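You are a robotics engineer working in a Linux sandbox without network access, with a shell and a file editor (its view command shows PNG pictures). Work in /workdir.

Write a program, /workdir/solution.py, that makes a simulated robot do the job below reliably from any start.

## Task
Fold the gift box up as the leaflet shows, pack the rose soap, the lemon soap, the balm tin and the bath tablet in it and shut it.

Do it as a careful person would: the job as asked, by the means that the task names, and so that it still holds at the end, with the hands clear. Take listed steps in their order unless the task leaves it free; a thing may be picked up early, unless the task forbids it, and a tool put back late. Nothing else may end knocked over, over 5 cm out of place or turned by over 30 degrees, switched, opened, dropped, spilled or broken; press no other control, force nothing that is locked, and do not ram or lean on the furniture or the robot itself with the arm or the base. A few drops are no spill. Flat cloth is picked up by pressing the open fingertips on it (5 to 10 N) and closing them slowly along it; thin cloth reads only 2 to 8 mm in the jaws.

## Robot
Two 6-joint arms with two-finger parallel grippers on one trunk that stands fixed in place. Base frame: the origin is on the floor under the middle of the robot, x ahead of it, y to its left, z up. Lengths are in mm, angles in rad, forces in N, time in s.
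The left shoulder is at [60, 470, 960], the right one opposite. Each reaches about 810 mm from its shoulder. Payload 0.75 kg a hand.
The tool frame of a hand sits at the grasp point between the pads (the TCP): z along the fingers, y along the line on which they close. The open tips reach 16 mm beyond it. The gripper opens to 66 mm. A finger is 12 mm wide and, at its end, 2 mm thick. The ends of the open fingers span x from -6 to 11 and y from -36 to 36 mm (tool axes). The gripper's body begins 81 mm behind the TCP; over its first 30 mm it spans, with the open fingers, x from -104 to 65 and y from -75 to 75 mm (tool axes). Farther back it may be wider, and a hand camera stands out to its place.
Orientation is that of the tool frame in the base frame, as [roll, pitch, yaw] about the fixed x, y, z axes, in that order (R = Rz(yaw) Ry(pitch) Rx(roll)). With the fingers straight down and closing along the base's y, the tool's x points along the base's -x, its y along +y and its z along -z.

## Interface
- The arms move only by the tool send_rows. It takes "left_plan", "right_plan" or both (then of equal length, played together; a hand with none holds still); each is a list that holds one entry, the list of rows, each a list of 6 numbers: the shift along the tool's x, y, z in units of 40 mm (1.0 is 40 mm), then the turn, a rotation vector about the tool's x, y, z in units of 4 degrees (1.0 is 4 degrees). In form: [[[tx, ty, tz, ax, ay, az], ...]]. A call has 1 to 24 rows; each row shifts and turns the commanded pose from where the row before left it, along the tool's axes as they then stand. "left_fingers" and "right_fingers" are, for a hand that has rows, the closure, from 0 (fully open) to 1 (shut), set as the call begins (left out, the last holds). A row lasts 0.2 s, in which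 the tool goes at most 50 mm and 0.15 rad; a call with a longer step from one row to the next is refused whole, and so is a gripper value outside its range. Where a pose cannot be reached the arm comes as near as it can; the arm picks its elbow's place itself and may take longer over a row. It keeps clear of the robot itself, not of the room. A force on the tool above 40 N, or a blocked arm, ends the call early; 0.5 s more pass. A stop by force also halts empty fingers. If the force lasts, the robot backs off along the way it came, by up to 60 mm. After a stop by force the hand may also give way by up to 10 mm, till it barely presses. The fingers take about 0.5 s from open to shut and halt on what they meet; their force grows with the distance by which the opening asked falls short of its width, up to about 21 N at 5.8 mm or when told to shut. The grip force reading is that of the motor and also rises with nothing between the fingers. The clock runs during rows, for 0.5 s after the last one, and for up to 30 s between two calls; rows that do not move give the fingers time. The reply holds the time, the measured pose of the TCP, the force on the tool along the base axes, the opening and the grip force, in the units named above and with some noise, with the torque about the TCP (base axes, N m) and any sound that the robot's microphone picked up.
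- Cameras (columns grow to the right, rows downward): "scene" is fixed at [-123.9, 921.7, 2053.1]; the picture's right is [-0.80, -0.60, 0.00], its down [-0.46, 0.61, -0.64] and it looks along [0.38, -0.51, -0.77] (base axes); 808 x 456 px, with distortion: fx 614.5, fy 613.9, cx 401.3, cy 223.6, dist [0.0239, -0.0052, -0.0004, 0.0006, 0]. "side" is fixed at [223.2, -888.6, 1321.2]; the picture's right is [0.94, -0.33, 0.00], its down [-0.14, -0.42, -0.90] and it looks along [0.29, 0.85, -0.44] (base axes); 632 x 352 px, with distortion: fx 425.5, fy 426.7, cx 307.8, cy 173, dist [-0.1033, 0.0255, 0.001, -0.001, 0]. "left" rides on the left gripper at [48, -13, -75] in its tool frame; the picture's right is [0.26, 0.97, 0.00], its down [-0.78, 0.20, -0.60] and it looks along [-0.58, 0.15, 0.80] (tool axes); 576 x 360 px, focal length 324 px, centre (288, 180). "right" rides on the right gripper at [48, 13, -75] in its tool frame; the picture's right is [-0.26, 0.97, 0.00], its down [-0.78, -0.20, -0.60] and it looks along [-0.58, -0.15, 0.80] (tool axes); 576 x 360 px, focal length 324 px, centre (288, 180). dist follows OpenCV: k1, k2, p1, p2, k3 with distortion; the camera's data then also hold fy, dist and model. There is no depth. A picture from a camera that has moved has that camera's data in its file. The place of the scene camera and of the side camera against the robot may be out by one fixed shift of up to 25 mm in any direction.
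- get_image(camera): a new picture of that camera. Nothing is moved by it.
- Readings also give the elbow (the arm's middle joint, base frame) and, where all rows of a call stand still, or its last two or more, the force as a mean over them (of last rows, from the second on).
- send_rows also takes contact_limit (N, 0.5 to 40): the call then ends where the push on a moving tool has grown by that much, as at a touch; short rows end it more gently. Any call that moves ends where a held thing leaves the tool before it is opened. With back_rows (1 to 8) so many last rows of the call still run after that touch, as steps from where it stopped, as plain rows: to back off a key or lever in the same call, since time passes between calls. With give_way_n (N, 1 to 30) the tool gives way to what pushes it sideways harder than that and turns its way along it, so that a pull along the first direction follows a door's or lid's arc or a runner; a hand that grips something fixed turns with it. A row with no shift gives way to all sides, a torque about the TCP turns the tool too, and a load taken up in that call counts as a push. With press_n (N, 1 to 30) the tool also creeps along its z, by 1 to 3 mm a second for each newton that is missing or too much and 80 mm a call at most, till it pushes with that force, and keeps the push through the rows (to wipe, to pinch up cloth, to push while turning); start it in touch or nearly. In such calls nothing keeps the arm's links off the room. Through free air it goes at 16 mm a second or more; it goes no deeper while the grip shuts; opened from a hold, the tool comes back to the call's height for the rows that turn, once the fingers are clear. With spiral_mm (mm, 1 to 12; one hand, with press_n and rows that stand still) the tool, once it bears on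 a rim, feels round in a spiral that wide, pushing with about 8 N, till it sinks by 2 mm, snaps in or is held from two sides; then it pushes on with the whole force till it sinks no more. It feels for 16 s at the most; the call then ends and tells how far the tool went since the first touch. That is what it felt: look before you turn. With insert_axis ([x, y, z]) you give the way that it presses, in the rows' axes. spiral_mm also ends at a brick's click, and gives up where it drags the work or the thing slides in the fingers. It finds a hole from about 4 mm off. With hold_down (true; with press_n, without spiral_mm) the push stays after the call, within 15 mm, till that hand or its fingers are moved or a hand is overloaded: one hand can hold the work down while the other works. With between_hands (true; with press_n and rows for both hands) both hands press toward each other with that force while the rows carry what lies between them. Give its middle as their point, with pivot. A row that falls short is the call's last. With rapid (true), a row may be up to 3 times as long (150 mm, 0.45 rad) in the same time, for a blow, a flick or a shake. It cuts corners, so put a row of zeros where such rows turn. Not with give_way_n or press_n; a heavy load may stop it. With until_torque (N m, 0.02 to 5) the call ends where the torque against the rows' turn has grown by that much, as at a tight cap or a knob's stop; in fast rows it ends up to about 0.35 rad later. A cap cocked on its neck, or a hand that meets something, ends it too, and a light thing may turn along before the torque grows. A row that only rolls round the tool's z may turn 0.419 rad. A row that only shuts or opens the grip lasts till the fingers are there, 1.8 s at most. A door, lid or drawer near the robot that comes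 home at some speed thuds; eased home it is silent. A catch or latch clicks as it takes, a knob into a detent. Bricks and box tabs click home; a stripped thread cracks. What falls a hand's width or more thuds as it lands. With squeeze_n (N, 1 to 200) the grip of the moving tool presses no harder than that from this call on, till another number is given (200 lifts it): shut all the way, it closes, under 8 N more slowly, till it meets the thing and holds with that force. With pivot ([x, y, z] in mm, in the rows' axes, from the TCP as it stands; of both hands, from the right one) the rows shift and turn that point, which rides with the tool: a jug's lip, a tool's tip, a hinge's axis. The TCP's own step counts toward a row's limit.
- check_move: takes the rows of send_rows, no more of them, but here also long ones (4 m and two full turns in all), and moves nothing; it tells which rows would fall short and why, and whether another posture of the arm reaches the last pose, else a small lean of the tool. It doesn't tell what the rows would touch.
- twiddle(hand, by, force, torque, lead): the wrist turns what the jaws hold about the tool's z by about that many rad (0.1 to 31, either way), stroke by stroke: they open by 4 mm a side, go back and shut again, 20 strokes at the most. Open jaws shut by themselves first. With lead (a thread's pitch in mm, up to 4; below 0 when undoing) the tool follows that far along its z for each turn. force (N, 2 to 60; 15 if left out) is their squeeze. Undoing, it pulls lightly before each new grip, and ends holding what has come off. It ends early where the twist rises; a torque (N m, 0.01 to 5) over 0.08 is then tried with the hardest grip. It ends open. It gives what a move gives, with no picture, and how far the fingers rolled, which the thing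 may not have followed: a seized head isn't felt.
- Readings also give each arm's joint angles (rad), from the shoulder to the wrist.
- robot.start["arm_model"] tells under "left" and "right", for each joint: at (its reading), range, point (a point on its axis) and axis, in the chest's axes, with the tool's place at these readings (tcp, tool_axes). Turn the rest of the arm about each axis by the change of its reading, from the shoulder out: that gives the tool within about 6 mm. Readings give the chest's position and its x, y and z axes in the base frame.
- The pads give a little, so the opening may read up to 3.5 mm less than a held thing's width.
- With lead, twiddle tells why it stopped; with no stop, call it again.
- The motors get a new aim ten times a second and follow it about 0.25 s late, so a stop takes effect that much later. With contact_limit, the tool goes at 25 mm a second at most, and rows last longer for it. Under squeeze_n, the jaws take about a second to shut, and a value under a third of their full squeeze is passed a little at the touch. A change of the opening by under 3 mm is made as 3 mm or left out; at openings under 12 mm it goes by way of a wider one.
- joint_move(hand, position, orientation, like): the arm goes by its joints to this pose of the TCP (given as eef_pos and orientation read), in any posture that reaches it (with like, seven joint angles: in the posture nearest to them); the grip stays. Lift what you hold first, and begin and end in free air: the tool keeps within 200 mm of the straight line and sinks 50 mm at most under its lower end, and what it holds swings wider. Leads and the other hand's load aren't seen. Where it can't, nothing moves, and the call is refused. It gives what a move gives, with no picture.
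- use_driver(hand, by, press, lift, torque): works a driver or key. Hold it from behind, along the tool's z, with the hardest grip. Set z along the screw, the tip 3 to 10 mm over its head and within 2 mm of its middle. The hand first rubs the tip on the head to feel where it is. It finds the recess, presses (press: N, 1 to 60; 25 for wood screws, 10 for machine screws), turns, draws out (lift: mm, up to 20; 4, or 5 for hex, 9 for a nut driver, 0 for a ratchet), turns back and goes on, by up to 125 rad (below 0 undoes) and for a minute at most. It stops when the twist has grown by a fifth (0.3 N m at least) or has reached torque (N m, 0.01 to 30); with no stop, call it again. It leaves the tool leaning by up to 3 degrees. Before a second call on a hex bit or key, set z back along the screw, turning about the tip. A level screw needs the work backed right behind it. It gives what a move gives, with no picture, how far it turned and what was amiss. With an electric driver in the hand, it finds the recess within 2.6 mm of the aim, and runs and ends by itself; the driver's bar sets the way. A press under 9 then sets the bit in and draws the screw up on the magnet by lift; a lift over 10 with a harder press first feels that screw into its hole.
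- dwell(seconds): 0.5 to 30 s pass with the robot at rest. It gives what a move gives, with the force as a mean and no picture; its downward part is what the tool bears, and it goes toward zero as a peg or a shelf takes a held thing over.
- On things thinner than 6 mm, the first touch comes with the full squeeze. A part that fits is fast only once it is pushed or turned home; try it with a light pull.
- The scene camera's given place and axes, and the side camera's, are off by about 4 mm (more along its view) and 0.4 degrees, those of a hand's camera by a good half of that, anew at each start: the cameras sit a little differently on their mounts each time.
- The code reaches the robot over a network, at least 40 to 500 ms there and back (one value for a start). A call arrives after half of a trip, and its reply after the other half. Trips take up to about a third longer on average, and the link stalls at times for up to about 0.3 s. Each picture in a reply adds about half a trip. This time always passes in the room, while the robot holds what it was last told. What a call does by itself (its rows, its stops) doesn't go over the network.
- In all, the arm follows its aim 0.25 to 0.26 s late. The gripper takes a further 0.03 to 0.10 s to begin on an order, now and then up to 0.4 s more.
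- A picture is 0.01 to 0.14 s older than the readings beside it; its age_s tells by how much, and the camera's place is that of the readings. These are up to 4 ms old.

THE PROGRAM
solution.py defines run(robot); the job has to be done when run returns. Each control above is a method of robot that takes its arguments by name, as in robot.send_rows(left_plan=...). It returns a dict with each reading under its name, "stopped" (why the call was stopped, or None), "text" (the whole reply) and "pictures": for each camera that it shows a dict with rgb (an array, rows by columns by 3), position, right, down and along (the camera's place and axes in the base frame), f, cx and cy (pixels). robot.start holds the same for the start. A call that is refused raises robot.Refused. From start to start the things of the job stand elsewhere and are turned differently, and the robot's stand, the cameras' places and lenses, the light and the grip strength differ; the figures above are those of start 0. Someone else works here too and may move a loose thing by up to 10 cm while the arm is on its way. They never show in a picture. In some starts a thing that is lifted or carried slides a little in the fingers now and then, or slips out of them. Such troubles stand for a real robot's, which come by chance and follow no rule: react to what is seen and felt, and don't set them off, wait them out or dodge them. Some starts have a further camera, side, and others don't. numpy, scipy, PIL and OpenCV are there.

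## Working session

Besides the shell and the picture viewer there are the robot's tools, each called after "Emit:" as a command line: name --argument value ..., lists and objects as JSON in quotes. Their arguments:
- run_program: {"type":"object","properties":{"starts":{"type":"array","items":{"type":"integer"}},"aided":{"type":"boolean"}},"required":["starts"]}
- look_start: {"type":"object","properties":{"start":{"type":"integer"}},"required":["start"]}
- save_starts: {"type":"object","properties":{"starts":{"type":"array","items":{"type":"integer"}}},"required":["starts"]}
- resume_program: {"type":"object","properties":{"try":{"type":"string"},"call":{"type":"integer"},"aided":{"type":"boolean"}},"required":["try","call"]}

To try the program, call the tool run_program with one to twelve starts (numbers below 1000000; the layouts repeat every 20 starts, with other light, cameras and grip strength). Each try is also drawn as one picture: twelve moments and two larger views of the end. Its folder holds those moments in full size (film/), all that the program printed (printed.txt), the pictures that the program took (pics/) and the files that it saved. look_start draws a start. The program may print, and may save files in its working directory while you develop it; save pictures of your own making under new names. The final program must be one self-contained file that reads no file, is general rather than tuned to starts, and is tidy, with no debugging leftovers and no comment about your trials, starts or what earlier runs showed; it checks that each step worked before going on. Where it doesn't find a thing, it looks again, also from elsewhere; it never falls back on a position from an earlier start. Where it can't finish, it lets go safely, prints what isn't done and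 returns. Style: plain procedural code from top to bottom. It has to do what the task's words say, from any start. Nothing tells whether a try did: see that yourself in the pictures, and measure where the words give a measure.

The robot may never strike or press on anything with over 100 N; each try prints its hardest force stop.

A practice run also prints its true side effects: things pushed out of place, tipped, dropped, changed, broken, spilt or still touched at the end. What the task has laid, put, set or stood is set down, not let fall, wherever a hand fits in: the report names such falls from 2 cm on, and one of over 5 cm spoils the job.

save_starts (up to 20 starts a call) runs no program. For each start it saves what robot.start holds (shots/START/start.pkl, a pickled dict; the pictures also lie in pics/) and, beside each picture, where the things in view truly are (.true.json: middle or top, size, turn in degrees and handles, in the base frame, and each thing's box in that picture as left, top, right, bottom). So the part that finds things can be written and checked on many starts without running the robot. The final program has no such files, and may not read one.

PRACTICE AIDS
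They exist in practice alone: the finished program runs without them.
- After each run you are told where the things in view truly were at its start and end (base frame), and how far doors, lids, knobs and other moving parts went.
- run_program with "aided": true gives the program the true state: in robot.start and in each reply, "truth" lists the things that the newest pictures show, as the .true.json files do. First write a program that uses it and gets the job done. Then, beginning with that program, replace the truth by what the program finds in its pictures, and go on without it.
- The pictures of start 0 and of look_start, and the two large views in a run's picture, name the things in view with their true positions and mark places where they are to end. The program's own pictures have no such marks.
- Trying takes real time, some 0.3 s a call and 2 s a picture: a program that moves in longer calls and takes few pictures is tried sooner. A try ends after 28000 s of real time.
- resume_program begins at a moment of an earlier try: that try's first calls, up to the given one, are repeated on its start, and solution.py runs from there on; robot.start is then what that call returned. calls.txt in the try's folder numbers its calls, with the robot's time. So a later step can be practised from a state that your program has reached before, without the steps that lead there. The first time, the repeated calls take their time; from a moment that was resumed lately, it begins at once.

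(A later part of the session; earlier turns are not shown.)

Emit:
run_program --starts '[129,130,131,132,133,135,136,137,138,139]'

```text
start 129: the program ran to its end; ended at 1027 s after 405 calls; force stops 0; side effects: none; picture: runs/142_start129/film.png
truly, at the start (base frame, mm): gift box middle [332.0, -98.0, 839.0], turned 178.0 degrees; rose soap middle [404.0, 240.0, 847.0], turned -98.0 degrees; gift box inside top [332.0, -100.0, 841.0], turned 178.0 degrees; lemon soap middle [296.0, 146.0, 847.0], turned -85.0 degrees; balm tin middle [387.0, 149.0, 847.0], turned 1.0 degrees; bath tablet middle [288.0, 227.0, 847.0], turned 8.0 degrees; gift box right front ear middle [239.0, 11.0, 839.0], turned to -0.0 degrees (shut 90.0, open 0.0); gift box front wall middle [337.0, 5.0, 839.0], turned to -0.0 degrees (shut 90.0, open 0.0); gift box right side middle [234.0, -94.0, 839.0], turned to 0.0 degrees (shut 90.0, open 0.0); gift box wall top middle [338.0, 30.0, 839.0], turned to 0.0 degrees (shut 90.0, open 0.0); gift box inner wall middle [339.0, 54.0, 839.0], turned to 0.0 degrees (shut 90.0, open 0.0); UV steriliser start button middle [494.0, 300.0, 868.0], slid to -0.0 (shut 0.0, open 2.0); gift box left front ear middle [435.0, 3.0, 839.0], turned to -0.0 degrees (shut 90.0, open 0.0); gift box left side middle [430.0, -102.0, 839.0], turned to 0.0 degrees (shut 90.0, open 0.0); gift box right back ear middle [230.0, -197.0, 839.0], turned to 0.0 degrees (shut 90.0, open 0.0); gift box back wall middle [328.0, -201.0, 839.0], turned to -0.0 degrees (shut 90.0, open 0.0)
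truly, at the end (base frame, mm): gift box middle [336.0, 43.0, 839.0], turned -180.0 degrees; rose soap middle [365.0, 12.0, 850.0], turned -90.0 degrees; gift box inside top [336.0, 42.0, 841.0], turned -180.0 degrees; lemon soap middle [305.0, 11.0, 850.0], turned -90.0 degrees; balm tin middle [303.0, 68.0, 850.0], turned 3.0 degrees; bath tablet middle [363.0, 70.0, 850.0], turned 10.0 degrees; wax pot's bail middle [525.0, -430.0, 899.0], turned to -0.0 degrees (shut 0.0, open 180.0); UV steriliser lid middle [549.0, 370.0, 905.0], turned to -0.0 degrees (shut 0.0, open 105.0); UV steriliser start button middle [494.0, 300.0, 868.0], slid to -0.0 (shut 0.0, open 2.0); UV steriliser middle [550.0, 370.0, 868.0], turned -90.0 degrees; gift box wall top middle [335.0, 122.0, 883.0], turned to 85.9 degrees (shut 90.0, open 0.0); wax pot middle [560.0, -430.0, 871.0], turned -90.0 degrees; gift box right front ear middle [286.0, 121.0, 861.0], turned to 89.5 degrees (shut 90.0, open 0.0); gift box front wall middle [335.0, 125.0, 861.0], turned to 89.4 degrees (shut 90.0, open 0.0); gift box inner wall middle [335.0, 118.0, 862.0], turned to 94.0 degrees (shut 90.0, open 0.0); gift box lid flap middle [335.0, 114.0, 866.0], turned to 86.1 degrees (shut 90.0, open 0.0)
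truly, parts that move: gift box right front ear turns from 90 (shut) to 0 (open) degrees: -0 at the start, -70.7 to 164.9 on the way, 89.5 at the end; gift box front wall turns from 90 (shut) to 0 (open) degrees: -0 at the start, -0 to 90.1 on the way, 89.4 at the end; gift box right side turns from 90 (shut) to 0 (open) degrees: 0 at the start, 0 to 158.4 on the way, 89 at the end; gift box wall top turns from 90 (shut) to 0 (open) degrees: 0 at the start, 0 to 118.6 on the way, 85.9 at the end; gift box inner wall turns from 90 (shut) to 0 (open) degrees: 0 at the start, 0 to 110.9 on the way, 94 at the end; UV steriliser start button slides from 0 (shut) to 2 (open) mm: -0 at the start, -0 to -0 on the way, -0 at the end; gift box left front ear turns from 90 (shut) to 0 (open) degrees: -0 at the start, -75.2 to 166.6 on the way, 89.5 at the end; gift box left side turns from 90 (shut) to 0 (open) degrees: 0 at the start, 0 to 159.9 on the way, 88.8 at the end
The box is folded, packed and shut.

start 130: the program ran to its end; ended at 963 s after 417 calls; force stops 0; side effects: none; picture: runs/142_start130/film.png
truly, at the start (base frame, mm): gift box middle [436.0, -235.0, 839.0], turned 176.0 degrees; rose soap middle [444.0, 124.0, 847.0], turned -75.0 degrees; gift box inside top [436.0, -237.0, 841.0], turned 176.0 degrees; lemon soap middle [344.0, 48.0, 847.0], turned -95.0 degrees; balm tin middle [426.0, 37.0, 847.0], turned -12.0 degrees; bath tablet middle [369.0, 122.0, 847.0], turned -17.0 degrees; gift box right side middle [338.0, -228.0, 839.0], turned to 0.0 degrees (shut 90.0, open 0.0); gift box right back ear middle [331.0, -331.0, 839.0], turned to 0.0 degrees (shut 90.0, open 0.0); gift box right front ear middle [346.0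, -123.0, 839.0], turned to -0.0 degrees (shut 90.0, open 0.0); gift box back wall middle [429.0, -338.0, 839.0], turned to -0.0 degrees (shut 90.0, open 0.0); gift box front wall middle [444.0, -132.0, 839.0], turned to -0.0 degrees (shut 90.0, open 0.0); gift box inner wall middle [447.0, -83.0, 839.0], turned to 0.0 degrees (shut 90.0, open 0.0); gift box wall top middle [445.0, -107.0, 839.0], turned to -0.0 degrees (shut 90.0, open 0.0); gift box right lid wing middle [333.0, -432.0, 839.0], turned to 0.0 degrees (shut 90.0, open 0.0); gift box left side middle [534.0, -242.0, 839.0], turned to 0.0 degrees (shut 90.0, open 0.0); gift box lid middle [422.0, -436.0, 839.0], turned to 0.0 degrees (shut 90.0, open 0.0)
truly, at the end (base frame, mm): gift box middle [391.0, 41.0, 839.0], turned -179.0 degrees; rose soap middle [420.0, 9.0, 850.0], turned -89.0 degrees; gift box inside top [391.0, 39.0, 841.0], turned -179.0 degrees; lemon soap middle [359.0, 7.0, 850.0], turned -90.0 degrees; balm tin middle [360.0, 66.0, 850.0], turned -10.0 degrees; bath tablet middle [421.0, 68.0, 850.0], turned -15.0 degrees; wax pot's bail middle [575.0, -530.0, 899.0], turned to -0.0 degrees (shut 0.0, open 180.0); gift box wall top middle [390.0, 119.0, 883.0], turned to 85.3 degrees (shut 90.0, open 0.0); gift box right front ear middle [341.0, 119.0, 861.0], turned to 89.5 degrees (shut 90.0, open 0.0); gift box front wall middle [390.0, 123.0, 861.0], turned to 89.3 degrees (shut 90.0, open 0.0); gift box inner wall middle [390.0, 116.0, 862.0], turned to 93.8 degrees (shut 90.0, open 0.0); UV steriliser lid middle [599.0, 270.0, 905.0], turned to -0.0 degrees (shut 0.0, open 105.0); gift box lid flap middle [390.0, 111.0, 866.0], turned to 86.8 degrees (shut 90.0, open 0.0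); UV steriliser start button middle [543.0, 200.0, 868.0], slid to -0.0 (shut 0.0, open 2.0); gift box left front ear middle [440.0, 120.0, 861.0], turned to 89.5 degrees (shut 90.0, open 0.0); wax pot middle [610.0, -530.0, 871.0], turned -90.0 degrees
truly, parts that move: gift box right side turns from 90 (shut) to 0 (open) degrees: 0 at the start, 0 to 158 on the way, 89 at the end; gift box right back ear turns from 90 (shut) to 0 (open) degrees: 0 at the start, -65.3 to 165 on the way, 89.3 at the end; gift box right front ear turns from 90 (shut) to 0 (open) degrees: -0 at the start, -69.3 to 165.8 on the way, 89.5 at the end; gift box back wall turns from 90 (shut) to 0 (open) degrees: -0 at the start, -1.5 to 90.6 on the way, 86.8 at the end; gift box front wall turns from 90 (shut) to 0 (open) degrees: -0 at the start, -0 to 90.8 on the way, 89.3 at the end; gift box inner wall turns from 90 (shut) to 0 (open) degrees: 0 at the start, 0 to 107.8 on the way, 93.8 at the end; gift box wall top turns from 90 (shut) to 0 (open) degrees: -0 at the start, -0 to 114.7 on the way, 85.3 at the end; gift box right lid wing turns from 90 (shut) to 0 (open) degrees: 0 at the start, 0 to 172 on the way, 90 at the end
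The box is folded, packed and shut.

start 131: the program ran to its end; ended at 1062 s after 438 calls; force stops 0; side effects: none; picture: runs/142_start131/film.png
truly, at the start (base frame, mm): gift box middle [379.0, -99.0, 839.0], turned 164.0 degrees; rose soap middle [429.0, 284.0, 847.0], turned -80.0 degrees; gift box inside top [378.0, -101.0, 841.0], turned 164.0 degrees; lemon soap middle [345.0, 170.0, 847.0], turned -99.0 degrees; balm tin middle [458.0, 175.0, 847.0], turned -3.0 degrees; bath tablet middle [348.0, 273.0, 847.0], turned -23.0 degrees; gift box right side middle [284.0, -72.0, 839.0], turned to -0.0 degrees (shut 90.0, open 0.0); gift box right front ear middle [314.0, 29.0, 839.0], turned to -0.0 degrees (shut 90.0, open 0.0); gift box right back ear middle [256.0, -171.0, 839.0], turned to 0.0 degrees (shut 90.0, open 0.0); gift box front wall middle [407.0, 0.0, 839.0], turned to -0.0 degrees (shut 90.0, open 0.0); gift box back wall middle [350.0, -198.0, 839.0], turned to -0.0 degrees (shut 90.0, open 0.0); gift box wall top middle [414.0, 24.0, 839.0], turned to -0.0 degrees (shut 90.0, open 0.0); gift box inner wall middle [421.0, 48.0, 839.0], turned to 0.0 degrees (shut 90.0, open 0.0); gift box left side middle [473.0, -126.0, 839.0], turned to 0.0 degrees (shut 90.0, open 0.0); gift box right lid wing middle [237.0, -271.0, 839.0], turned to 0.0 degrees (shut 90.0, open 0.0); gift box left front ear middle [502.0, -25.0, 839.0], turned to -0.0 degrees (shut 90.0, open 0.0)
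truly, at the end (base frame, mm): gift box middle [387.0, 51.0, 839.0], turned -179.0 degrees; rose soap middle [417.0, 20.0, 850.0], turned -88.0 degrees; gift box inside top [387.0, 49.0, 841.0], turned -179.0 degrees; lemon soap middle [356.0, 17.0, 850.0], turned -89.0 degrees; balm tin middle [354.0, 76.0, 850.0], turned -4.0 degrees; bath tablet middle [417.0, 78.0, 850.0], turned -23.0 degrees; UV steriliser start button middle [543.0, 350.0, 868.0], slid to -0.0 (shut 0.0, open 2.0); wax pot's bail middle [575.0, -380.0, 899.0], turned to -0.0 degrees (shut 0.0, open 180.0); UV steriliser lid middle [599.0, 420.0, 905.0], turned to -0.0 degrees (shut 0.0, open 105.0); gift box wall top middle [385.0, 129.0, 883.0], turned to 85.9 degrees (shut 90.0, open 0.0); gift box right front ear middle [336.0, 128.0, 861.0], turned to 89.5 degrees (shut 90.0, open 0.0); gift box front wall middle [385.0, 133.0, 861.0], turned to 89.4 degrees (shut 90.0, open 0.0); gift box inner wall middle [385.0, 126.0, 862.0], turned to 94.7 degrees (shut 90.0, open 0.0); gift box lid flap middle [385.0, 123.0, 865.0], turned to 88.0 degrees (shut 90.0, open 0.0); UV steriliser middle [600.0, 420.0, 868.0], turned -90.0 degrees; wax pot middle [610.0, -380.0, 871.0], turned -90.0 degrees
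truly, parts that move: gift box right side turns from 90 (shut) to 0 (open) degrees: -0 at the start, -0 to 157.4 on the way, 89 at the end; gift box right front ear turns from 90 (shut) to 0 (open) degrees: -0 at the start, -67.6 to 163.6 on the way, 89.5 at the end; gift box right back ear turns from 90 (shut) to 0 (open) degrees: 0 at the start, -62.9 to 167.7 on the way, 89.5 at the end; gift box front wall turns from 90 (shut) to 0 (open) degrees: -0 at the start, -0 to 91.2 on the way, 89.4 at the end; gift box back wall turns from 90 (shut) to 0 (open) degrees: -0 at the start, -1.4 to 90.6 on the way, 89.5 at the end; gift box wall top turns from 90 (shut) to 0 (open) degrees: -0 at the start, -0 to 118.3 on the way, 85.9 at the end; gift box inner wall turns from 90 (shut) to 0 (open) degrees: 0 at the start, 0 to 110.6 on the way, 94.7 at the end; gift box left side turns from 90 (shut) to 0 (open) degrees: 0 at the start, 0 to 156.7 on the way, 89 at the end
The box is folded, packed and shut.

start 132: the program ran to its end; ended at 1025 s after 431 calls; force stops 0; side effects: none; picture: runs/142_start132/film.png
truly, at the start (base frame, mm): gift box middle [460.0, -101.0, 839.0], turned 180.0 degrees; rose soap middle [478.0, 231.0, 847.0], turned -72.0 degrees; gift box inside top [460.0, -103.0, 841.0], turned 180.0 degrees; lemon soap middle [403.0, 150.0, 847.0], turned -72.0 degrees; balm tin middle [473.0, 131.0, 847.0], turned -2.0 degrees; bath tablet middle [391.0, 241.0, 847.0], turned -1.0 degrees; gift box right front ear middle [363.0, 5.0, 839.0], turned to -0.0 degrees (shut 90.0, open 0.0); gift box right side middle [362.0, -100.0, 839.0], turned to 0.0 degrees (shut 90.0, open 0.0); gift box right back ear middle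 [361.0, -203.0, 839.0], turned to 0.0 degrees (shut 90.0, open 0.0); gift box front wall middle [461.0, 2.0, 839.0], turned to -0.0 degrees (shut 90.0, open 0.0); gift box wall top middle [461.0, 27.0, 839.0], turned to 0.0 degrees (shut 90.0, open 0.0); gift box inner wall middle [461.0, 52.0, 839.0], turned to 0.0 degrees (shut 90.0, open 0.0); gift box back wall middle [459.0, -204.0, 839.0], turned to -0.0 degrees (shut 90.0, open 0.0); gift box right lid wing middle [370.0, -304.0, 839.0], turned to 0.0 degrees (shut 90.0, open 0.0); gift box left front ear middle [559.0, 3.0, 839.0], turned to -0.0 degrees (shut 90.0, open 0.0); gift box left side middle [558.0, -102.0, 839.0], turned to 0.0 degrees (shut 90.0, open 0.0)
truly, at the end (base frame, mm): gift box middle [396.0, 41.0, 839.0], turned -180.0 degrees; rose soap middle [425.0, 6.0, 850.0], turned -90.0 degrees; gift box inside top [396.0, 39.0, 841.0], turned -180.0 degrees; lemon soap middle [366.0, 6.0, 850.0], turned -90.0 degrees; balm tin middle [364.0, 66.0, 850.0], turned -2.0 degrees; bath tablet middle [426.0, 65.0, 850.0], turned 0.0 degrees; gift box right front ear middle [346.0, 119.0, 861.0], turned to 89.5 degrees (shut 90.0, open 0.0); gift box wall top middle [396.0, 119.0, 882.0], turned to 91.3 degrees (shut 90.0, open 0.0); gift box front wall middle [396.0, 123.0, 861.0], turned to 89.3 degrees (shut 90.0, open 0.0); wax pot's bail middle [625.0, -430.0, 899.0], turned to -0.0 degrees (shut 0.0, open 180.0); gift box inner wall middle [396.0, 115.0, 861.0], turned to 87.8 degrees (shut 90.0, open 0.0); gift box lid flap middle [396.0, 111.0, 865.0], turned to 86.3 degrees (shut 90.0, open 0.0); UV steriliser start button middle [593.0, 300.0, 868.0], slid to -0.0 (shut 0.0, open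 2.0); UV steriliser lid middle [649.0, 370.0, 905.0], turned to -0.0 degrees (shut 0.0, open 105.0); gift box left front ear middle [446.0, 119.0, 861.0], turned to 89.5 degrees (shut 90.0, open 0.0); UV steriliser middle [650.0, 370.0, 868.0], turned -90.0 degrees
truly, parts that move: gift box right front ear turns from 90 (shut) to 0 (open) degrees: -0 at the start, -71.3 to 164.3 on the way, 89.5 at the end; gift box right side turns from 90 (shut) to 0 (open) degrees: 0 at the start, 0 to 158.6 on the way, 89.2 at the end; gift box right back ear turns from 90 (shut) to 0 (open) degrees: 0 at the start, -65.8 to 165.8 on the way, 89.3 at the end; gift box front wall turns from 90 (shut) to 0 (open) degrees: -0 at the start, -0 to 90.5 on the way, 89.3 at the end; gift box wall top turns from 90 (shut) to 0 (open) degrees: 0 at the start, 0 to 117.1 on the way, 91.3 at the end; gift box inner wall turns from 90 (shut) to 0 (open) degrees: 0 at the start, 0 to 107.4 on the way, 87.8 at the end; gift box back wall turns from 90 (shut) to 0 (open) degrees: -0 at the start, -1.4 to 90.6 on the way, 86.9 at the end; gift box right lid wing turns from 90 (shut) to 0 (open) degrees: 0 at the start, 0 to 172 on the way, 90.6 at the end
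The box is folded, packed and shut.

start 133: the program ran to its end; ended at 1052 s after 399 calls; force stops 0; side effects: none; picture: runs/142_start133/film.png
truly, at the start (base frame, mm): gift box middle [388.0, -149.0, 839.0], turned 175.0 degrees; rose soap middle [442.0, 181.0, 847.0], turned -84.0 degrees; gift box inside top [388.0, -151.0, 841.0], turned 175.0 degrees; lemon soap middle [366.0, 86.0, 847.0], turned -99.0 degrees; balm tin middle [450.0, 91.0, 847.0], turned -2.0 degrees; bath tablet middle [340.0, 174.0, 847.0], turned 6.0 degrees; gift box right side middle [290.0, -141.0, 839.0], turned to 0.0 degrees (shut 90.0, open 0.0); gift box right front ear middle [299.0, -36.0, 839.0], turned to -0.0 degrees (shut 90.0, open 0.0); gift box front wall middle [396.0, -46.0, 839.0], turned to -0.0 degrees (shut 90.0, open 0.0); gift box right back ear middle [282.0, -243.0, 839.0], turned to 0.0 degrees (shut 90.0, open 0.0); gift box wall top middle [399.0, -21.0, 839.0], turned to 0.0 degrees (shut 90.0, open 0.0); gift box inner wall middle [400.0, 3.0, 839.0], turned to 0.0 degrees (shut 90.0, open 0.0); gift box back wall middle [380.0, -252.0, 839.0], turned to -0.0 degrees (shut 90.0, open 0.0); gift box left side middle [486.0, -157.0, 839.0], turned to 0.0 degrees (shut 90.0, open 0.0); gift box left front ear middle [494.0, -52.0, 839.0], turned to -0.0 degrees (shut 90.0, open 0.0); gift box right lid wing middle [284.0, -345.0, 839.0], turned to 0.0 degrees (shut 90.0, open 0.0)
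truly, at the end (base frame, mm): gift box middle [389.0, 40.0, 839.0], turned 180.0 degrees; rose soap middle [419.0, 7.0, 850.0], turned -91.0 degrees; gift box inside top [389.0, 38.0, 841.0], turned 180.0 degrees; lemon soap middle [358.0, 5.0, 850.0], turned -90.0 degrees; balm tin middle [358.0, 66.0, 850.0], turned 0.0 degrees; bath tablet middle [420.0, 64.0, 850.0], turned 8.0 degrees; wax pot's bail middle [575.0, -480.0, 899.0], turned to -0.0 degrees (shut 0.0, open 180.0); gift box right front ear middle [339.0, 118.0, 861.0], turned to 89.5 degrees (shut 90.0, open 0.0); gift box wall top middle [389.0, 118.0, 883.0], turned to 89.6 degrees (shut 90.0, open 0.0); UV steriliser lid middle [599.0, 320.0, 905.0], turned to -0.0 degrees (shut 0.0, open 105.0); UV steriliser start button middle [543.0, 250.0, 868.0], slid to -0.0 (shut 0.0, open 2.0); gift box front wall middle [389.0, 121.0, 861.0], turned to 89.3 degrees (shut 90.0, open 0.0); gift box inner wall middle [389.0, 115.0, 861.0], turned to 90.5 degrees (shut 90.0, open 0.0); gift box lid flap middle [389.0, 110.0, 865.0], turned to 85.4 degrees (shut 90.0, open 0.0); UV steriliser middle [600.0, 320.0, 868.0], turned -90.0 degrees; wax pot middle [610.0, -480.0, 871.0], turned -90.0 degrees
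truly, parts that move: gift box right side turns from 90 (shut) to 0 (open) degrees: 0 at the start, 0 to 157.5 on the way, 89.5 at the end; gift box right front ear turns from 90 (shut) to 0 (open) degrees: -0 at the start, -67.7 to 166 on the way, 89.5 at the end; gift box front wall turns from 90 (shut) to 0 (open) degrees: -0 at the start, -0 to 90.4 on the way, 89.3 at the end; gift box right back ear turns from 90 (shut) to 0 (open) degrees: 0 at the start, -63.2 to 165.7 on the way, 89.3 at the end; gift box wall top turns from 90 (shut) to 0 (open) degrees: 0 at the start, -0.1 to 116.3 on the way, 89.6 at the end; gift box inner wall turns from 90 (shut) to 0 (open) degrees: 0 at the start, 0 to 99.2 on the way, 90.5 at the end; gift box back wall turns from 90 (shut) to 0 (open) degrees: -0 at the start, -1.5 to 90.6 on the way, 86.9 at the end; gift box left side turns from 90 (shut) to 0 (open) degrees: 0 at the start, 0 to 159.1 on the way, 89.1 at the end
The box is folded, packed and shut.

start 135: the program ran to its end; ended at 121 s after 62 calls; force stops 0; side effects: none; picture: runs/142_start135/film.png
truly, at the start (base frame, mm): gift box middle [483.0, -256.0, 839.0], turned 173.0 degrees; rose soap middle [501.0, 58.0, 847.0], turned -84.0 degrees; gift box inside top [483.0, -258.0, 841.0], turned 173.0 degrees; lemon soap middle [409.0, -14.0, 847.0], turned -92.0 degrees; balm tin middle [491.0, -19.0, 847.0], turned -10.0 degrees; bath tablet middle [410.0, 87.0, 847.0], turned -19.0 degrees; gift box right side middle [385.0, -245.0, 839.0], turned to 0.0 degrees (shut 90.0, open 0.0); gift box right back ear middle [373.0, -347.0, 839.0], turned to 0.0 degrees (shut 90.0, open 0.0); gift box right front ear middle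 [398.0, -140.0, 839.0], turned to -0.0 degrees (shut 90.0, open 0.0); gift box back wall middle [471.0, -359.0, 839.0], turned to -0.0 degrees (shut 90.0, open 0.0); gift box front wall middle [495.0, -154.0, 839.0], turned to -0.0 degrees (shut 90.0, open 0.0); gift box right lid wing middle [371.0, -449.0, 839.0], turned to 0.0 degrees (shut 90.0, open 0.0); gift box wall top middle [498.0, -129.0, 839.0], turned to 0.0 degrees (shut 90.0, open 0.0); gift box lid middle [459.0, -456.0, 839.0], turned to 0.0 degrees (shut 90.0, open 0.0); gift box inner wall middle [501.0, -105.0, 839.0], turned to 0.0 degrees (shut 90.0, open 0.0); gift box left side middle [580.0, -268.0, 839.0], turned to 0.0 degrees (shut 90.0, open 0.0)
truly, at the end (base frame, mm): gift box middle [483.0, -256.0, 839.0], turned 173.0 degrees; rose soap middle [560.0, 47.0, 847.0], turned -93.0 degrees; gift box inside top [483.0, -258.0, 841.0], turned 173.0 degrees; lemon soap middle [409.0, -14.0, 847.0], turned -92.0 degrees; balm tin middle [491.0, -19.0, 847.0], turned -10.0 degrees; bath tablet middle [506.0, 289.0, 847.0], turned -18.0 degrees; gift box right lid wing middle [371.0, -449.0, 839.0], turned to 0.0 degrees (shut 90.0, open 0.0); gift box right back ear middle [373.0, -347.0, 839.0], turned to 0.0 degrees (shut 90.0, open 0.0); gift box lid middle [459.0, -456.0, 839.0], turned to 0.0 degrees (shut 90.0, open 0.0); gift box back wall middle [471.0, -359.0, 839.0], turned to -0.0 degrees (shut 90.0, open 0.0); gift box lid flap middle [448.0, -549.0, 839.0], turned to 0.0 degrees (shut 90.0, open 0.0); gift box right side middle [385.0, -245.0, 839.0], turned to 0.0 degrees (shut 90.0, open 0.0); gift box left lid wing middle [546.0, -470.0, 839.0], turned to 0.0 degrees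 (shut 90.0, open 0.0); gift box left back ear middle [568.0, -370.0, 839.0], turned to 0.0 degrees (shut 90.0, open 0.0); gift box right front ear middle [398.0, -140.0, 839.0], turned to -0.0 degrees (shut 90.0, open 0.0); wax pot's bail middle [625.0, -580.0, 899.0], turned to -0.0 degrees (shut 0.0, open 180.0)
truly, parts that move: gift box right side turns from 90 (shut) to 0 (open) degrees: 0 at the start, 0 to 0 on the way, 0 at the end; gift box right back ear turns from 90 (shut) to 0 (open) degrees: 0 at the start, 0 to 0 on the way, 0 at the end; gift box right front ear turns from 90 (shut) to 0 (open) degrees: -0 at the start, -0 to -0 on the way, -0 at the end; gift box back wall turns from 90 (shut) to 0 (open) degrees: -0 at the start, -0 to -0 on the way, -0 at the end; gift box front wall turns from 90 (shut) to 0 (open) degrees: -0 at the start, -0 to -0 on the way, -0 at the end; gift box right lid wing turns from 90 (shut) to 0 (open) degrees: 0 at the start, 0 to 0 on the way, 0 at the end; gift box wall top turns from 90 (shut) to 0 (open) degrees: 0 at the start, 0 to 0 on the way, 0 at the end; gift box lid turns from 90 (shut) to 0 (open) degrees: 0 at the start, 0 to 0 on the way, 0 at the end
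Stopped, since the rose soap is out of reach. Not done: making room, the near side, the far side, the back ears, the front ears, the front wall, the back wall, the near wing, the far wing, the flap, packing, shutting

start 136: the program ran to its end; ended at 1096 s after 430 calls; force stops 0; side effects: none; picture: runs/142_start136/film.png
truly, at the start (base frame, mm): gift box middle [483.0, -100.0, 839.0], turned 159.0 degrees; rose soap middle [529.0, 217.0, 847.0], turned -101.0 degrees; gift box inside top [482.0, -102.0, 841.0], turned 159.0 degrees; lemon soap middle [453.0, 136.0, 847.0], turned -89.0 degrees; balm tin middle [556.0, 129.0, 847.0], turned 4.0 degrees; bath tablet middle [440.0, 241.0, 847.0], turned 2.0 degrees; gift box right front ear middle [428.0, 33.0, 839.0], turned to -0.0 degrees (shut 90.0, open 0.0); gift box right side middle [391.0, -65.0, 839.0], turned to -0.0 degrees (shut 90.0, open 0.0); gift box right back ear middle [355.0, -161.0, 839.0], turned to 0.0 degrees (shut 90.0, open 0.0); gift box right lid wing middle [328.0, -260.0, 839.0], turned to 0.0 degrees (shut 90.0, open 0.0); gift box inner wall middle [537.0, 43.0, 839.0], turned to 0.0 degrees (shut 90.0, open 0.0); gift box wall top middle [528.0, 20.0, 839.0], turned to -0.0 degrees (shut 90.0, open 0.0); gift box back wall middle [446.0, -197.0, 839.0], turned to -0.0 degrees (shut 90.0, open 0.0); gift box front wall middle [519.0, -3.0, 839.0], turned to -0.0 degrees (shut 90.0, open 0.0); gift box lid middle [412.0, -288.0, 839.0], turned to -0.0 degrees (shut 90.0, open 0.0); gift box left side middle [574.0, -135.0, 839.0], turned to 0.0 degrees (shut 90.0, open 0.0)
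truly, at the end (base frame, mm): gift box middle [444.0, 46.0, 839.0], turned -180.0 degrees; rose soap middle [474.0, 11.0, 850.0], turned -89.0 degrees; gift box inside top [444.0, 44.0, 841.0], turned -180.0 degrees; lemon soap middle [413.0, 13.0, 850.0], turned -90.0 degrees; balm tin middle [414.0, 70.0, 850.0], turned -6.0 degrees; bath tablet middle [475.0, 70.0, 850.0], turned 2.0 degrees; gift box right front ear middle [394.0, 124.0, 861.0], turned to 89.5 degrees (shut 90.0, open 0.0); gift box wall top middle [444.0, 124.0, 883.0], turned to 89.4 degrees (shut 90.0, open 0.0); gift box front wall middle [444.0, 128.0, 861.0], turned to 89.4 degrees (shut 90.0, open 0.0); gift box inner wall middle [444.0, 121.0, 861.0], turned to 91.2 degrees (shut 90.0, open 0.0); gift box lid flap middle [444.0, 117.0, 865.0], turned to 85.5 degrees (shut 90.0, open 0.0); gift box left front ear middle [494.0, 124.0, 861.0], turned to 89.5 degrees (shut 90.0, open 0.0); wax pot's bail middle [675.0, -430.0, 899.0], turned to -0.0 degrees (shut 0.0, open 180.0); UV steriliser start button middle [643.0, 300.0, 868.0], slid to -0.0 (shut 0.0, open 2.0)
truly, parts that move: gift box right front ear turns from 90 (shut) to 0 (open) degrees: -0 at the start, -67.5 to 165.5 on the way, 89.5 at the end; gift box right side turns from 90 (shut) to 0 (open) degrees: -0 at the start, -0 to 157.4 on the way, 89.1 at the end; gift box right back ear turns from 90 (shut) to 0 (open) degrees: 0 at the start, -63 to 167.2 on the way, 89.3 at the end; gift box right lid wing turns from 90 (shut) to 0 (open) degrees: 0 at the start, 0 to 170.1 on the way, 89.7 at the end; gift box inner wall turns from 90 (shut) to 0 (open) degrees: 0 at the start, 0 to 98.2 on the way, 91.2 at the end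; gift box wall top turns from 90 (shut) to 0 (open) degrees: -0 at the start, -0 to 117.3 on the way, 89.4 at the end; gift box back wall turns from 90 (shut) to 0 (open) degrees: -0 at the start, -1.3 to 90.6 on the way, 87.6 at the end; gift box front wall turns from 90 (shut) to 0 (open) degrees: -0 at the start, -0 to 89.7 on the way, 89.4 at the end
The box is folded, packed and shut.

start 137: the program ran to its end; ended at 1047 s after 446 calls; force stops 0; side effects: none; picture: runs/142_start137/film.png
truly, at the start (base frame, mm): gift box middle [383.0, -158.0, 839.0], turned 163.0 degrees; rose soap middle [450.0, 166.0, 847.0], turned -96.0 degrees; gift box inside top [382.0, -160.0, 841.0], turned 163.0 degrees; lemon soap middle [354.0, 79.0, 847.0], turned -79.0 degrees; balm tin middle [437.0, 90.0, 847.0], turned -1.0 degrees; bath tablet middle [374.0, 185.0, 847.0], turned -14.0 degrees; gift box right side middle [289.0, -130.0, 839.0], turned to 0.0 degrees (shut 90.0, open 0.0); gift box right front ear middle [320.0, -29.0, 839.0], turned to -0.0 degrees (shut 90.0, open 0.0); gift box front wall middle [413.0, -60.0, 839.0], turned to -0.0 degrees (shut 90.0, open 0.0); gift box wall top middle [420.0, -36.0, 839.0], turned to -0.0 degrees (shut 90.0, open 0.0); gift box inner wall middle [427.0, -12.0, 839.0], turned to 0.0 degrees (shut 90.0, open 0.0); gift box right back ear middle [259.0, -228.0, 839.0], turned to 0.0 degrees (shut 90.0, open 0.0); gift box back wall middle [352.0, -257.0, 839.0], turned to -0.0 degrees (shut 90.0, open 0.0); gift box left side middle [476.0, -187.0, 839.0], turned to 0.0 degrees (shut 90.0, open 0.0); gift box left front ear middle [507.0, -86.0, 839.0], turned to -0.0 degrees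 (shut 90.0, open 0.0); gift box left back ear middle [446.0, -285.0, 839.0], turned to 0.0 degrees (shut 90.0, open 0.0)
truly, at the end (base frame, mm): gift box middle [392.0, 42.0, 839.0], turned -179.0 degrees; rose soap middle [422.0, 9.0, 850.0], turned -89.0 degrees; gift box inside top [392.0, 40.0, 841.0], turned -179.0 degrees; lemon soap middle [362.0, 7.0, 850.0], turned -89.0 degrees; balm tin middle [359.0, 66.0, 850.0], turned -1.0 degrees; bath tablet middle [420.0, 67.0, 850.0], turned -11.0 degrees; wax pot's bail middle [575.0, -480.0, 899.0], turned to -0.0 degrees (shut 0.0, open 180.0); gift box right front ear middle [341.0, 120.0, 861.0], turned to 89.5 degrees (shut 90.0, open 0.0); gift box wall top middle [391.0, 120.0, 883.0], turned to 87.9 degrees (shut 90.0, open 0.0); UV steriliser lid middle [599.0, 320.0, 905.0], turned to -0.0 degrees (shut 0.0, open 105.0); UV steriliser start button middle [543.0, 250.0, 868.0], slid to -0.0 (shut 0.0, open 2.0); gift box front wall middle [391.0, 124.0, 861.0], turned to 89.4 degrees (shut 90.0, open 0.0); gift box inner wall middle [391.0, 117.0, 862.0], turned to 92.7 degrees (shut 90.0, open 0.0); gift box lid flap middle [391.0, 114.0, 865.0], turned to 88.6 degrees (shut 90.0, open 0.0); wax pot middle [610.0, -480.0, 871.0], turned -90.0 degrees; UV steriliser middle [600.0, 320.0, 868.0], turned -90.0 degrees
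truly, parts that move: gift box right side turns from 90 (shut) to 0 (open) degrees: 0 at the start, 0 to 157.9 on the way, 89 at the end; gift box right front ear turns from 90 (shut) to 0 (open) degrees: -0 at the start, -69.1 to 166.9 on the way, 89.5 at the end; gift box front wall turns from 90 (shut) to 0 (open) degrees: -0 at the start, -0 to 90.2 on the way, 89.4 at the end; gift box wall top turns from 90 (shut) to 0 (open) degrees: -0 at the start, -0.1 to 100.3 on the way, 87.9 at the end; gift box inner wall turns from 90 (shut) to 0 (open) degrees: 0 at the start, 0 to 100.5 on the way, 92.7 at the end; gift box right back ear turns from 90 (shut) to 0 (open) degrees: 0 at the start, -64.6 to 166 on the way, 89.8 at the end; gift box back wall turns from 90 (shut) to 0 (open) degrees: -0 at the start, -1.5 to 90.6 on the way, 90.3 at the end; gift box left side turns from 90 (shut) to 0 (open) degrees: 0 at the start, 0 to 157.2 on the way, 88.6 at the end
The box is folded, packed and shut.

start 138: the program ran to its end; ended at 925 s after 427 calls; force stops 0; side effects: balm tin was let fall 3 cm into its place; picture: runs/142_start138/film.png
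truly, at the start (base frame, mm): gift box middle [397.0, -53.0, 839.0], turned 172.0 degrees; rose soap middle [425.0, 254.0, 847.0], turned -86.0 degrees; gift box inside top [397.0, -55.0, 841.0], turned 172.0 degrees; lemon soap middle [360.0, 174.0, 847.0], turned -72.0 degrees; balm tin middle [441.0, 183.0, 847.0], turned -8.0 degrees; bath tablet middle [340.0, 270.0, 847.0], turned -29.0 degrees; gift box right side middle [300.0, -39.0, 839.0], turned to 0.0 degrees (shut 90.0, open 0.0); gift box right front ear middle [314.0, 65.0, 839.0], turned to -0.0 degrees (shut 90.0, open 0.0); gift box right back ear middle [286.0, -141.0, 839.0], turned to 0.0 degrees (shut 90.0, open 0.0); gift box front wall middle [411.0, 49.0, 839.0], turned to -0.0 degrees (shut 90.0, open 0.0); gift box back wall middle [383.0, -155.0, 839.0], turned to -0.0 degrees (shut 90.0, open 0.0); gift box wall top middle [414.0, 74.0, 839.0], turned to 0.0 degrees (shut 90.0, open 0.0); gift box inner wall middle [418.0, 98.0, 839.0], turned to 0.0 degrees (shut 90.0, open 0.0); gift box left side middle [494.0, -66.0, 839.0], turned to 0.0 degrees (shut 90.0, open 0.0); gift box right lid wing middle [281.0, -243.0, 839.0], turned to 0.0 degrees (shut 90.0, open 0.0); gift box left front ear middle [508.0, 38.0, 839.0], turned to -0.0 degrees (shut 90.0, open 0.0)
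truly, at the end (base frame, mm): gift box middle [394.0, 38.0, 839.0], turned 180.0 degrees; rose soap middle [423.0, 3.0, 850.0], turned -91.0 degrees; gift box inside top [394.0, 36.0, 841.0], turned 180.0 degrees; lemon soap middle [365.0, 8.0, 850.0], turned -90.0 degrees; balm tin middle [359.0, 348.0, 847.0], turned -138.0 degrees; bath tablet middle [340.0, 270.0, 847.0], turned -29.0 degrees; gift box lid flap middle [392.0, -196.0, 976.0], turned to 51.3 degrees (shut 90.0, open 0.0); gift box right lid wing middle [321.0, -131.0, 922.0], turned to 91.9 degrees (shut 90.0, open 0.0); wax pot's bail middle [575.0, -380.0, 899.0], turned to -0.0 degrees (shut 0.0, open 180.0); gift box lid middle [393.0, -140.0, 908.0], turned to 18.8 degrees (shut 90.0, open 0.0); UV steriliser lid middle [599.0, 420.0, 905.0], turned to -0.0 degrees (shut 0.0, open 105.0); gift box right front ear middle [345.0, 117.0, 862.0], turned to 89.5 degrees (shut 90.0, open 0.0); gift box wall top middle [395.0, 116.0, 883.0], turned to 85.9 degrees (shut 90.0, open 0.0); gift box left lid wing middle [464.0, -132.0, 922.0], turned to 92.5 degrees (shut 90.0, open 0.0); UV steriliser middle [600.0, 420.0, 868.0], turned -90.0 degrees; gift box front wall middle [395.0, 120.0, 861.0], turned to 89.3 degrees (shut 90.0, open 0.0)
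truly, parts that move: gift box right side turns from 90 (shut) to 0 (open) degrees: 0 at the start, 0 to 157.7 on the way, 88.8 at the end; gift box right front ear turns from 90 (shut) to 0 (open) degrees: -0 at the start, -68.5 to 165.4 on the way, 89.5 at the end; gift box right back ear turns from 90 (shut) to 0 (open) degrees: 0 at the start, -63.4 to 164.7 on the way, 84.5 at the end; gift box front wall turns from 90 (shut) to 0 (open) degrees: -0 at the start, -0 to 89.9 on the way, 89.3 at the end; gift box back wall turns from 90 (shut) to 0 (open) degrees: -0 at the start, -1.4 to 71.6 on the way, 23.3 at the end; gift box wall top turns from 90 (shut) to 0 (open) degrees: 0 at the start, 0 to 116.6 on the way, 85.9 at the end; gift box inner wall turns from 90 (shut) to 0 (open) degrees: 0 at the start, 0 to 106.7 on the way, 93.1 at the end; gift box left side turns from 90 (shut) to 0 (open) degrees: 0 at the start, 0 to 158.1 on the way, 88.8 at the end
Stopped, since the balm tin was not found. Not done: packing, shutting

start 139: the program ran to its end; ended at 933 s after 369 calls; force stops 0; side effects: none; picture: runs/142_start139/film.png
truly, at the start (base frame, mm): gift box middle [434.0, -258.0, 839.0], turned 164.0 degrees; rose soap middle [497.0, 76.0, 847.0], turned -85.0 degrees; gift box inside top [434.0, -259.0, 841.0], turned 164.0 degrees; lemon soap middle [409.0, -16.0, 847.0], turned -78.0 degrees; balm tin middle [485.0, -11.0, 847.0], turned -6.0 degrees; bath tablet middle [422.0, 79.0, 847.0], turned 20.0 degrees; gift box right side middle [340.0, -231.0, 839.0], turned to 0.0 degrees (shut 90.0, open 0.0); gift box right back ear middle [312.0, -330.0, 839.0], turned to 0.0 degrees (shut 90.0, open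 0.0); gift box right front ear middle [369.0, -130.0, 839.0], turned to -0.0 degrees (shut 90.0, open 0.0); gift box back wall middle [406.0, -357.0, 839.0], turned to -0.0 degrees (shut 90.0, open 0.0); gift box front wall middle [462.0, -158.0, 839.0], turned to -0.0 degrees (shut 90.0, open 0.0); gift box wall top middle [469.0, -134.0, 839.0], turned to 0.0 degrees (shut 90.0, open 0.0); gift box right lid wing middle [294.0, -430.0, 839.0], turned to 0.0 degrees (shut 90.0, open 0.0); gift box left side middle [529.0, -284.0, 839.0], turned to 0.0 degrees (shut 90.0, open 0.0); gift box inner wall middle [476.0, -111.0, 839.0], turned to 0.0 degrees (shut 90.0, open 0.0); gift box lid middle [380.0, -451.0, 839.0], turned to 0.0 degrees (shut 90.0, open 0.0)
truly, at the end (base frame, mm): gift box middle [377.0, -29.0, 839.0], turned 170.0 degrees; rose soap middle [463.0, 351.0, 847.0], turned -89.0 degrees; gift box inside top [377.0, -31.0, 841.0], turned 170.0 degrees; lemon soap middle [348.0, 290.0, 847.0], turned -89.0 degrees; balm tin middle [423.0, 293.0, 847.0], turned -26.0 degrees; bath tablet middle [504.0, 296.0, 847.0], turned 21.0 degrees; gift box lid flap middle [335.0, -275.0, 970.0], turned to 1.8 degrees (shut 90.0, open 0.0); gift box right lid wing middle [277.0, -185.0, 924.0], turned to 88.7 degrees (shut 90.0, open 0.0); gift box lid middle [347.0, -205.0, 909.0], turned to 11.7 degrees (shut 90.0, open 0.0); gift box left lid wing middle [419.0, -209.0, 924.0], turned to 92.5 degrees (shut 90.0, open 0.0); gift box back wall middle [360.0, -129.0, 850.0], turned to 28.4 degrees (shut 90.0, open 0.0); gift box right back ear middle [312.0, -99.0, 861.0], turned to 86.5 degrees (shut 90.0, open 0.0); gift box left back ear middle [415.0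, -117.0, 861.0], turned to 85.2 degrees (shut 90.0, open 0.0); wax pot's bail middle [625.0, -580.0, 899.0], turned to -0.0 degrees (shut 0.0, open 180.0); gift box right front ear middle [341.0, 56.0, 861.0], turned to 89.5 degrees (shut 90.0, open 0.0); gift box wall top middle [390.0, 48.0, 883.0], turned to 84.1 degrees (shut 90.0, open 0.0)
truly, parts that move: gift box right side turns from 90 (shut) to 0 (open) degrees: 0 at the start, 0 to 157.2 on the way, 89.7 at the end; gift box right back ear turns from 90 (shut) to 0 (open) degrees: 0 at the start, -62.1 to 166 on the way, 86.5 at the end; gift box right front ear turns from 90 (shut) to 0 (open) degrees: -0 at the start, -66.8 to 165.1 on the way, 89.5 at the end; gift box back wall turns from 90 (shut) to 0 (open) degrees: -0 at the start, -1.4 to 71.7 on the way, 28.4 at the end; gift box front wall turns from 90 (shut) to 0 (open) degrees: -0 at the start, -0.1 to 90.2 on the way, 89.3 at the end; gift box wall top turns from 90 (shut) to 0 (open) degrees: 0 at the start, -0.1 to 114.7 on the way, 84.1 at the end; gift box right lid wing turns from 90 (shut) to 0 (open) degrees: 0 at the start, 0 to 165.3 on the way, 88.7 at the end; gift box left side turns from 90 (shut) to 0 (open) degrees: 0 at the start, 0 to 159 on the way, 89.8 at the end
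Stopped, since the right hand cannot reach [ 327. -273.  969.]. Not done: the flap, packing, shutting
```

```bash
cd /workdir && ls src dev | head -80 && wc -c src/* && ls runs | tail -15
```

```text
dev:
a1.py
a2.py
a3.py
a4.py
a5.py
a6.py
a7.py
b.sh
base0.py
base1.py
cal12.pkl
cal5.pkl
camfits.pkl
clean_v4.py
clean_v5.py
clean_v6.py
clean_v7.py
dbg.py
dry.py
ends.py
fake.py
fingers.pkl
forces.py
fr.py
k2.py
kin.py
lagdata.pkl
lib2.py
lib3.py
lift.py
load.py
m.py
mk.sh
mont.py
o.sh
off.py
ops2.py
ops3.py
ops3_old.py
orth2.py
orth3.py
ortho.py
outline.py
pm.py
s.sh
src_v1
src_v2
src_v3
src_v4
src_v5b
src_v6
src_v7
t1.py
t2.py
t3.py
t4.py
t_front.py
t_front2.py
t_lay.py
t_pinch.py
t_probe.py
t_stand.py
t_sweep.py
vfit.py
vis.py

src:
1_core.py
2_vision.py
3_survey.py
4_things.py
5_fold.py
6_lid.py
7_run.py
11845 src/1_core.py
18306 src/2_vision.py
 4001 src/3_survey.py
14410 src/4_things.py
17661 src/5_fold.py
10746 src/6_lid.py
 4083 src/7_run.py
81052 total
138_start122
139_start125
139_start128
140_start128
141_start125
142_start129
142_start130
142_start131
142_start132
142_start133
142_start135
142_start136
142_start137
142_start138
142_start139
```

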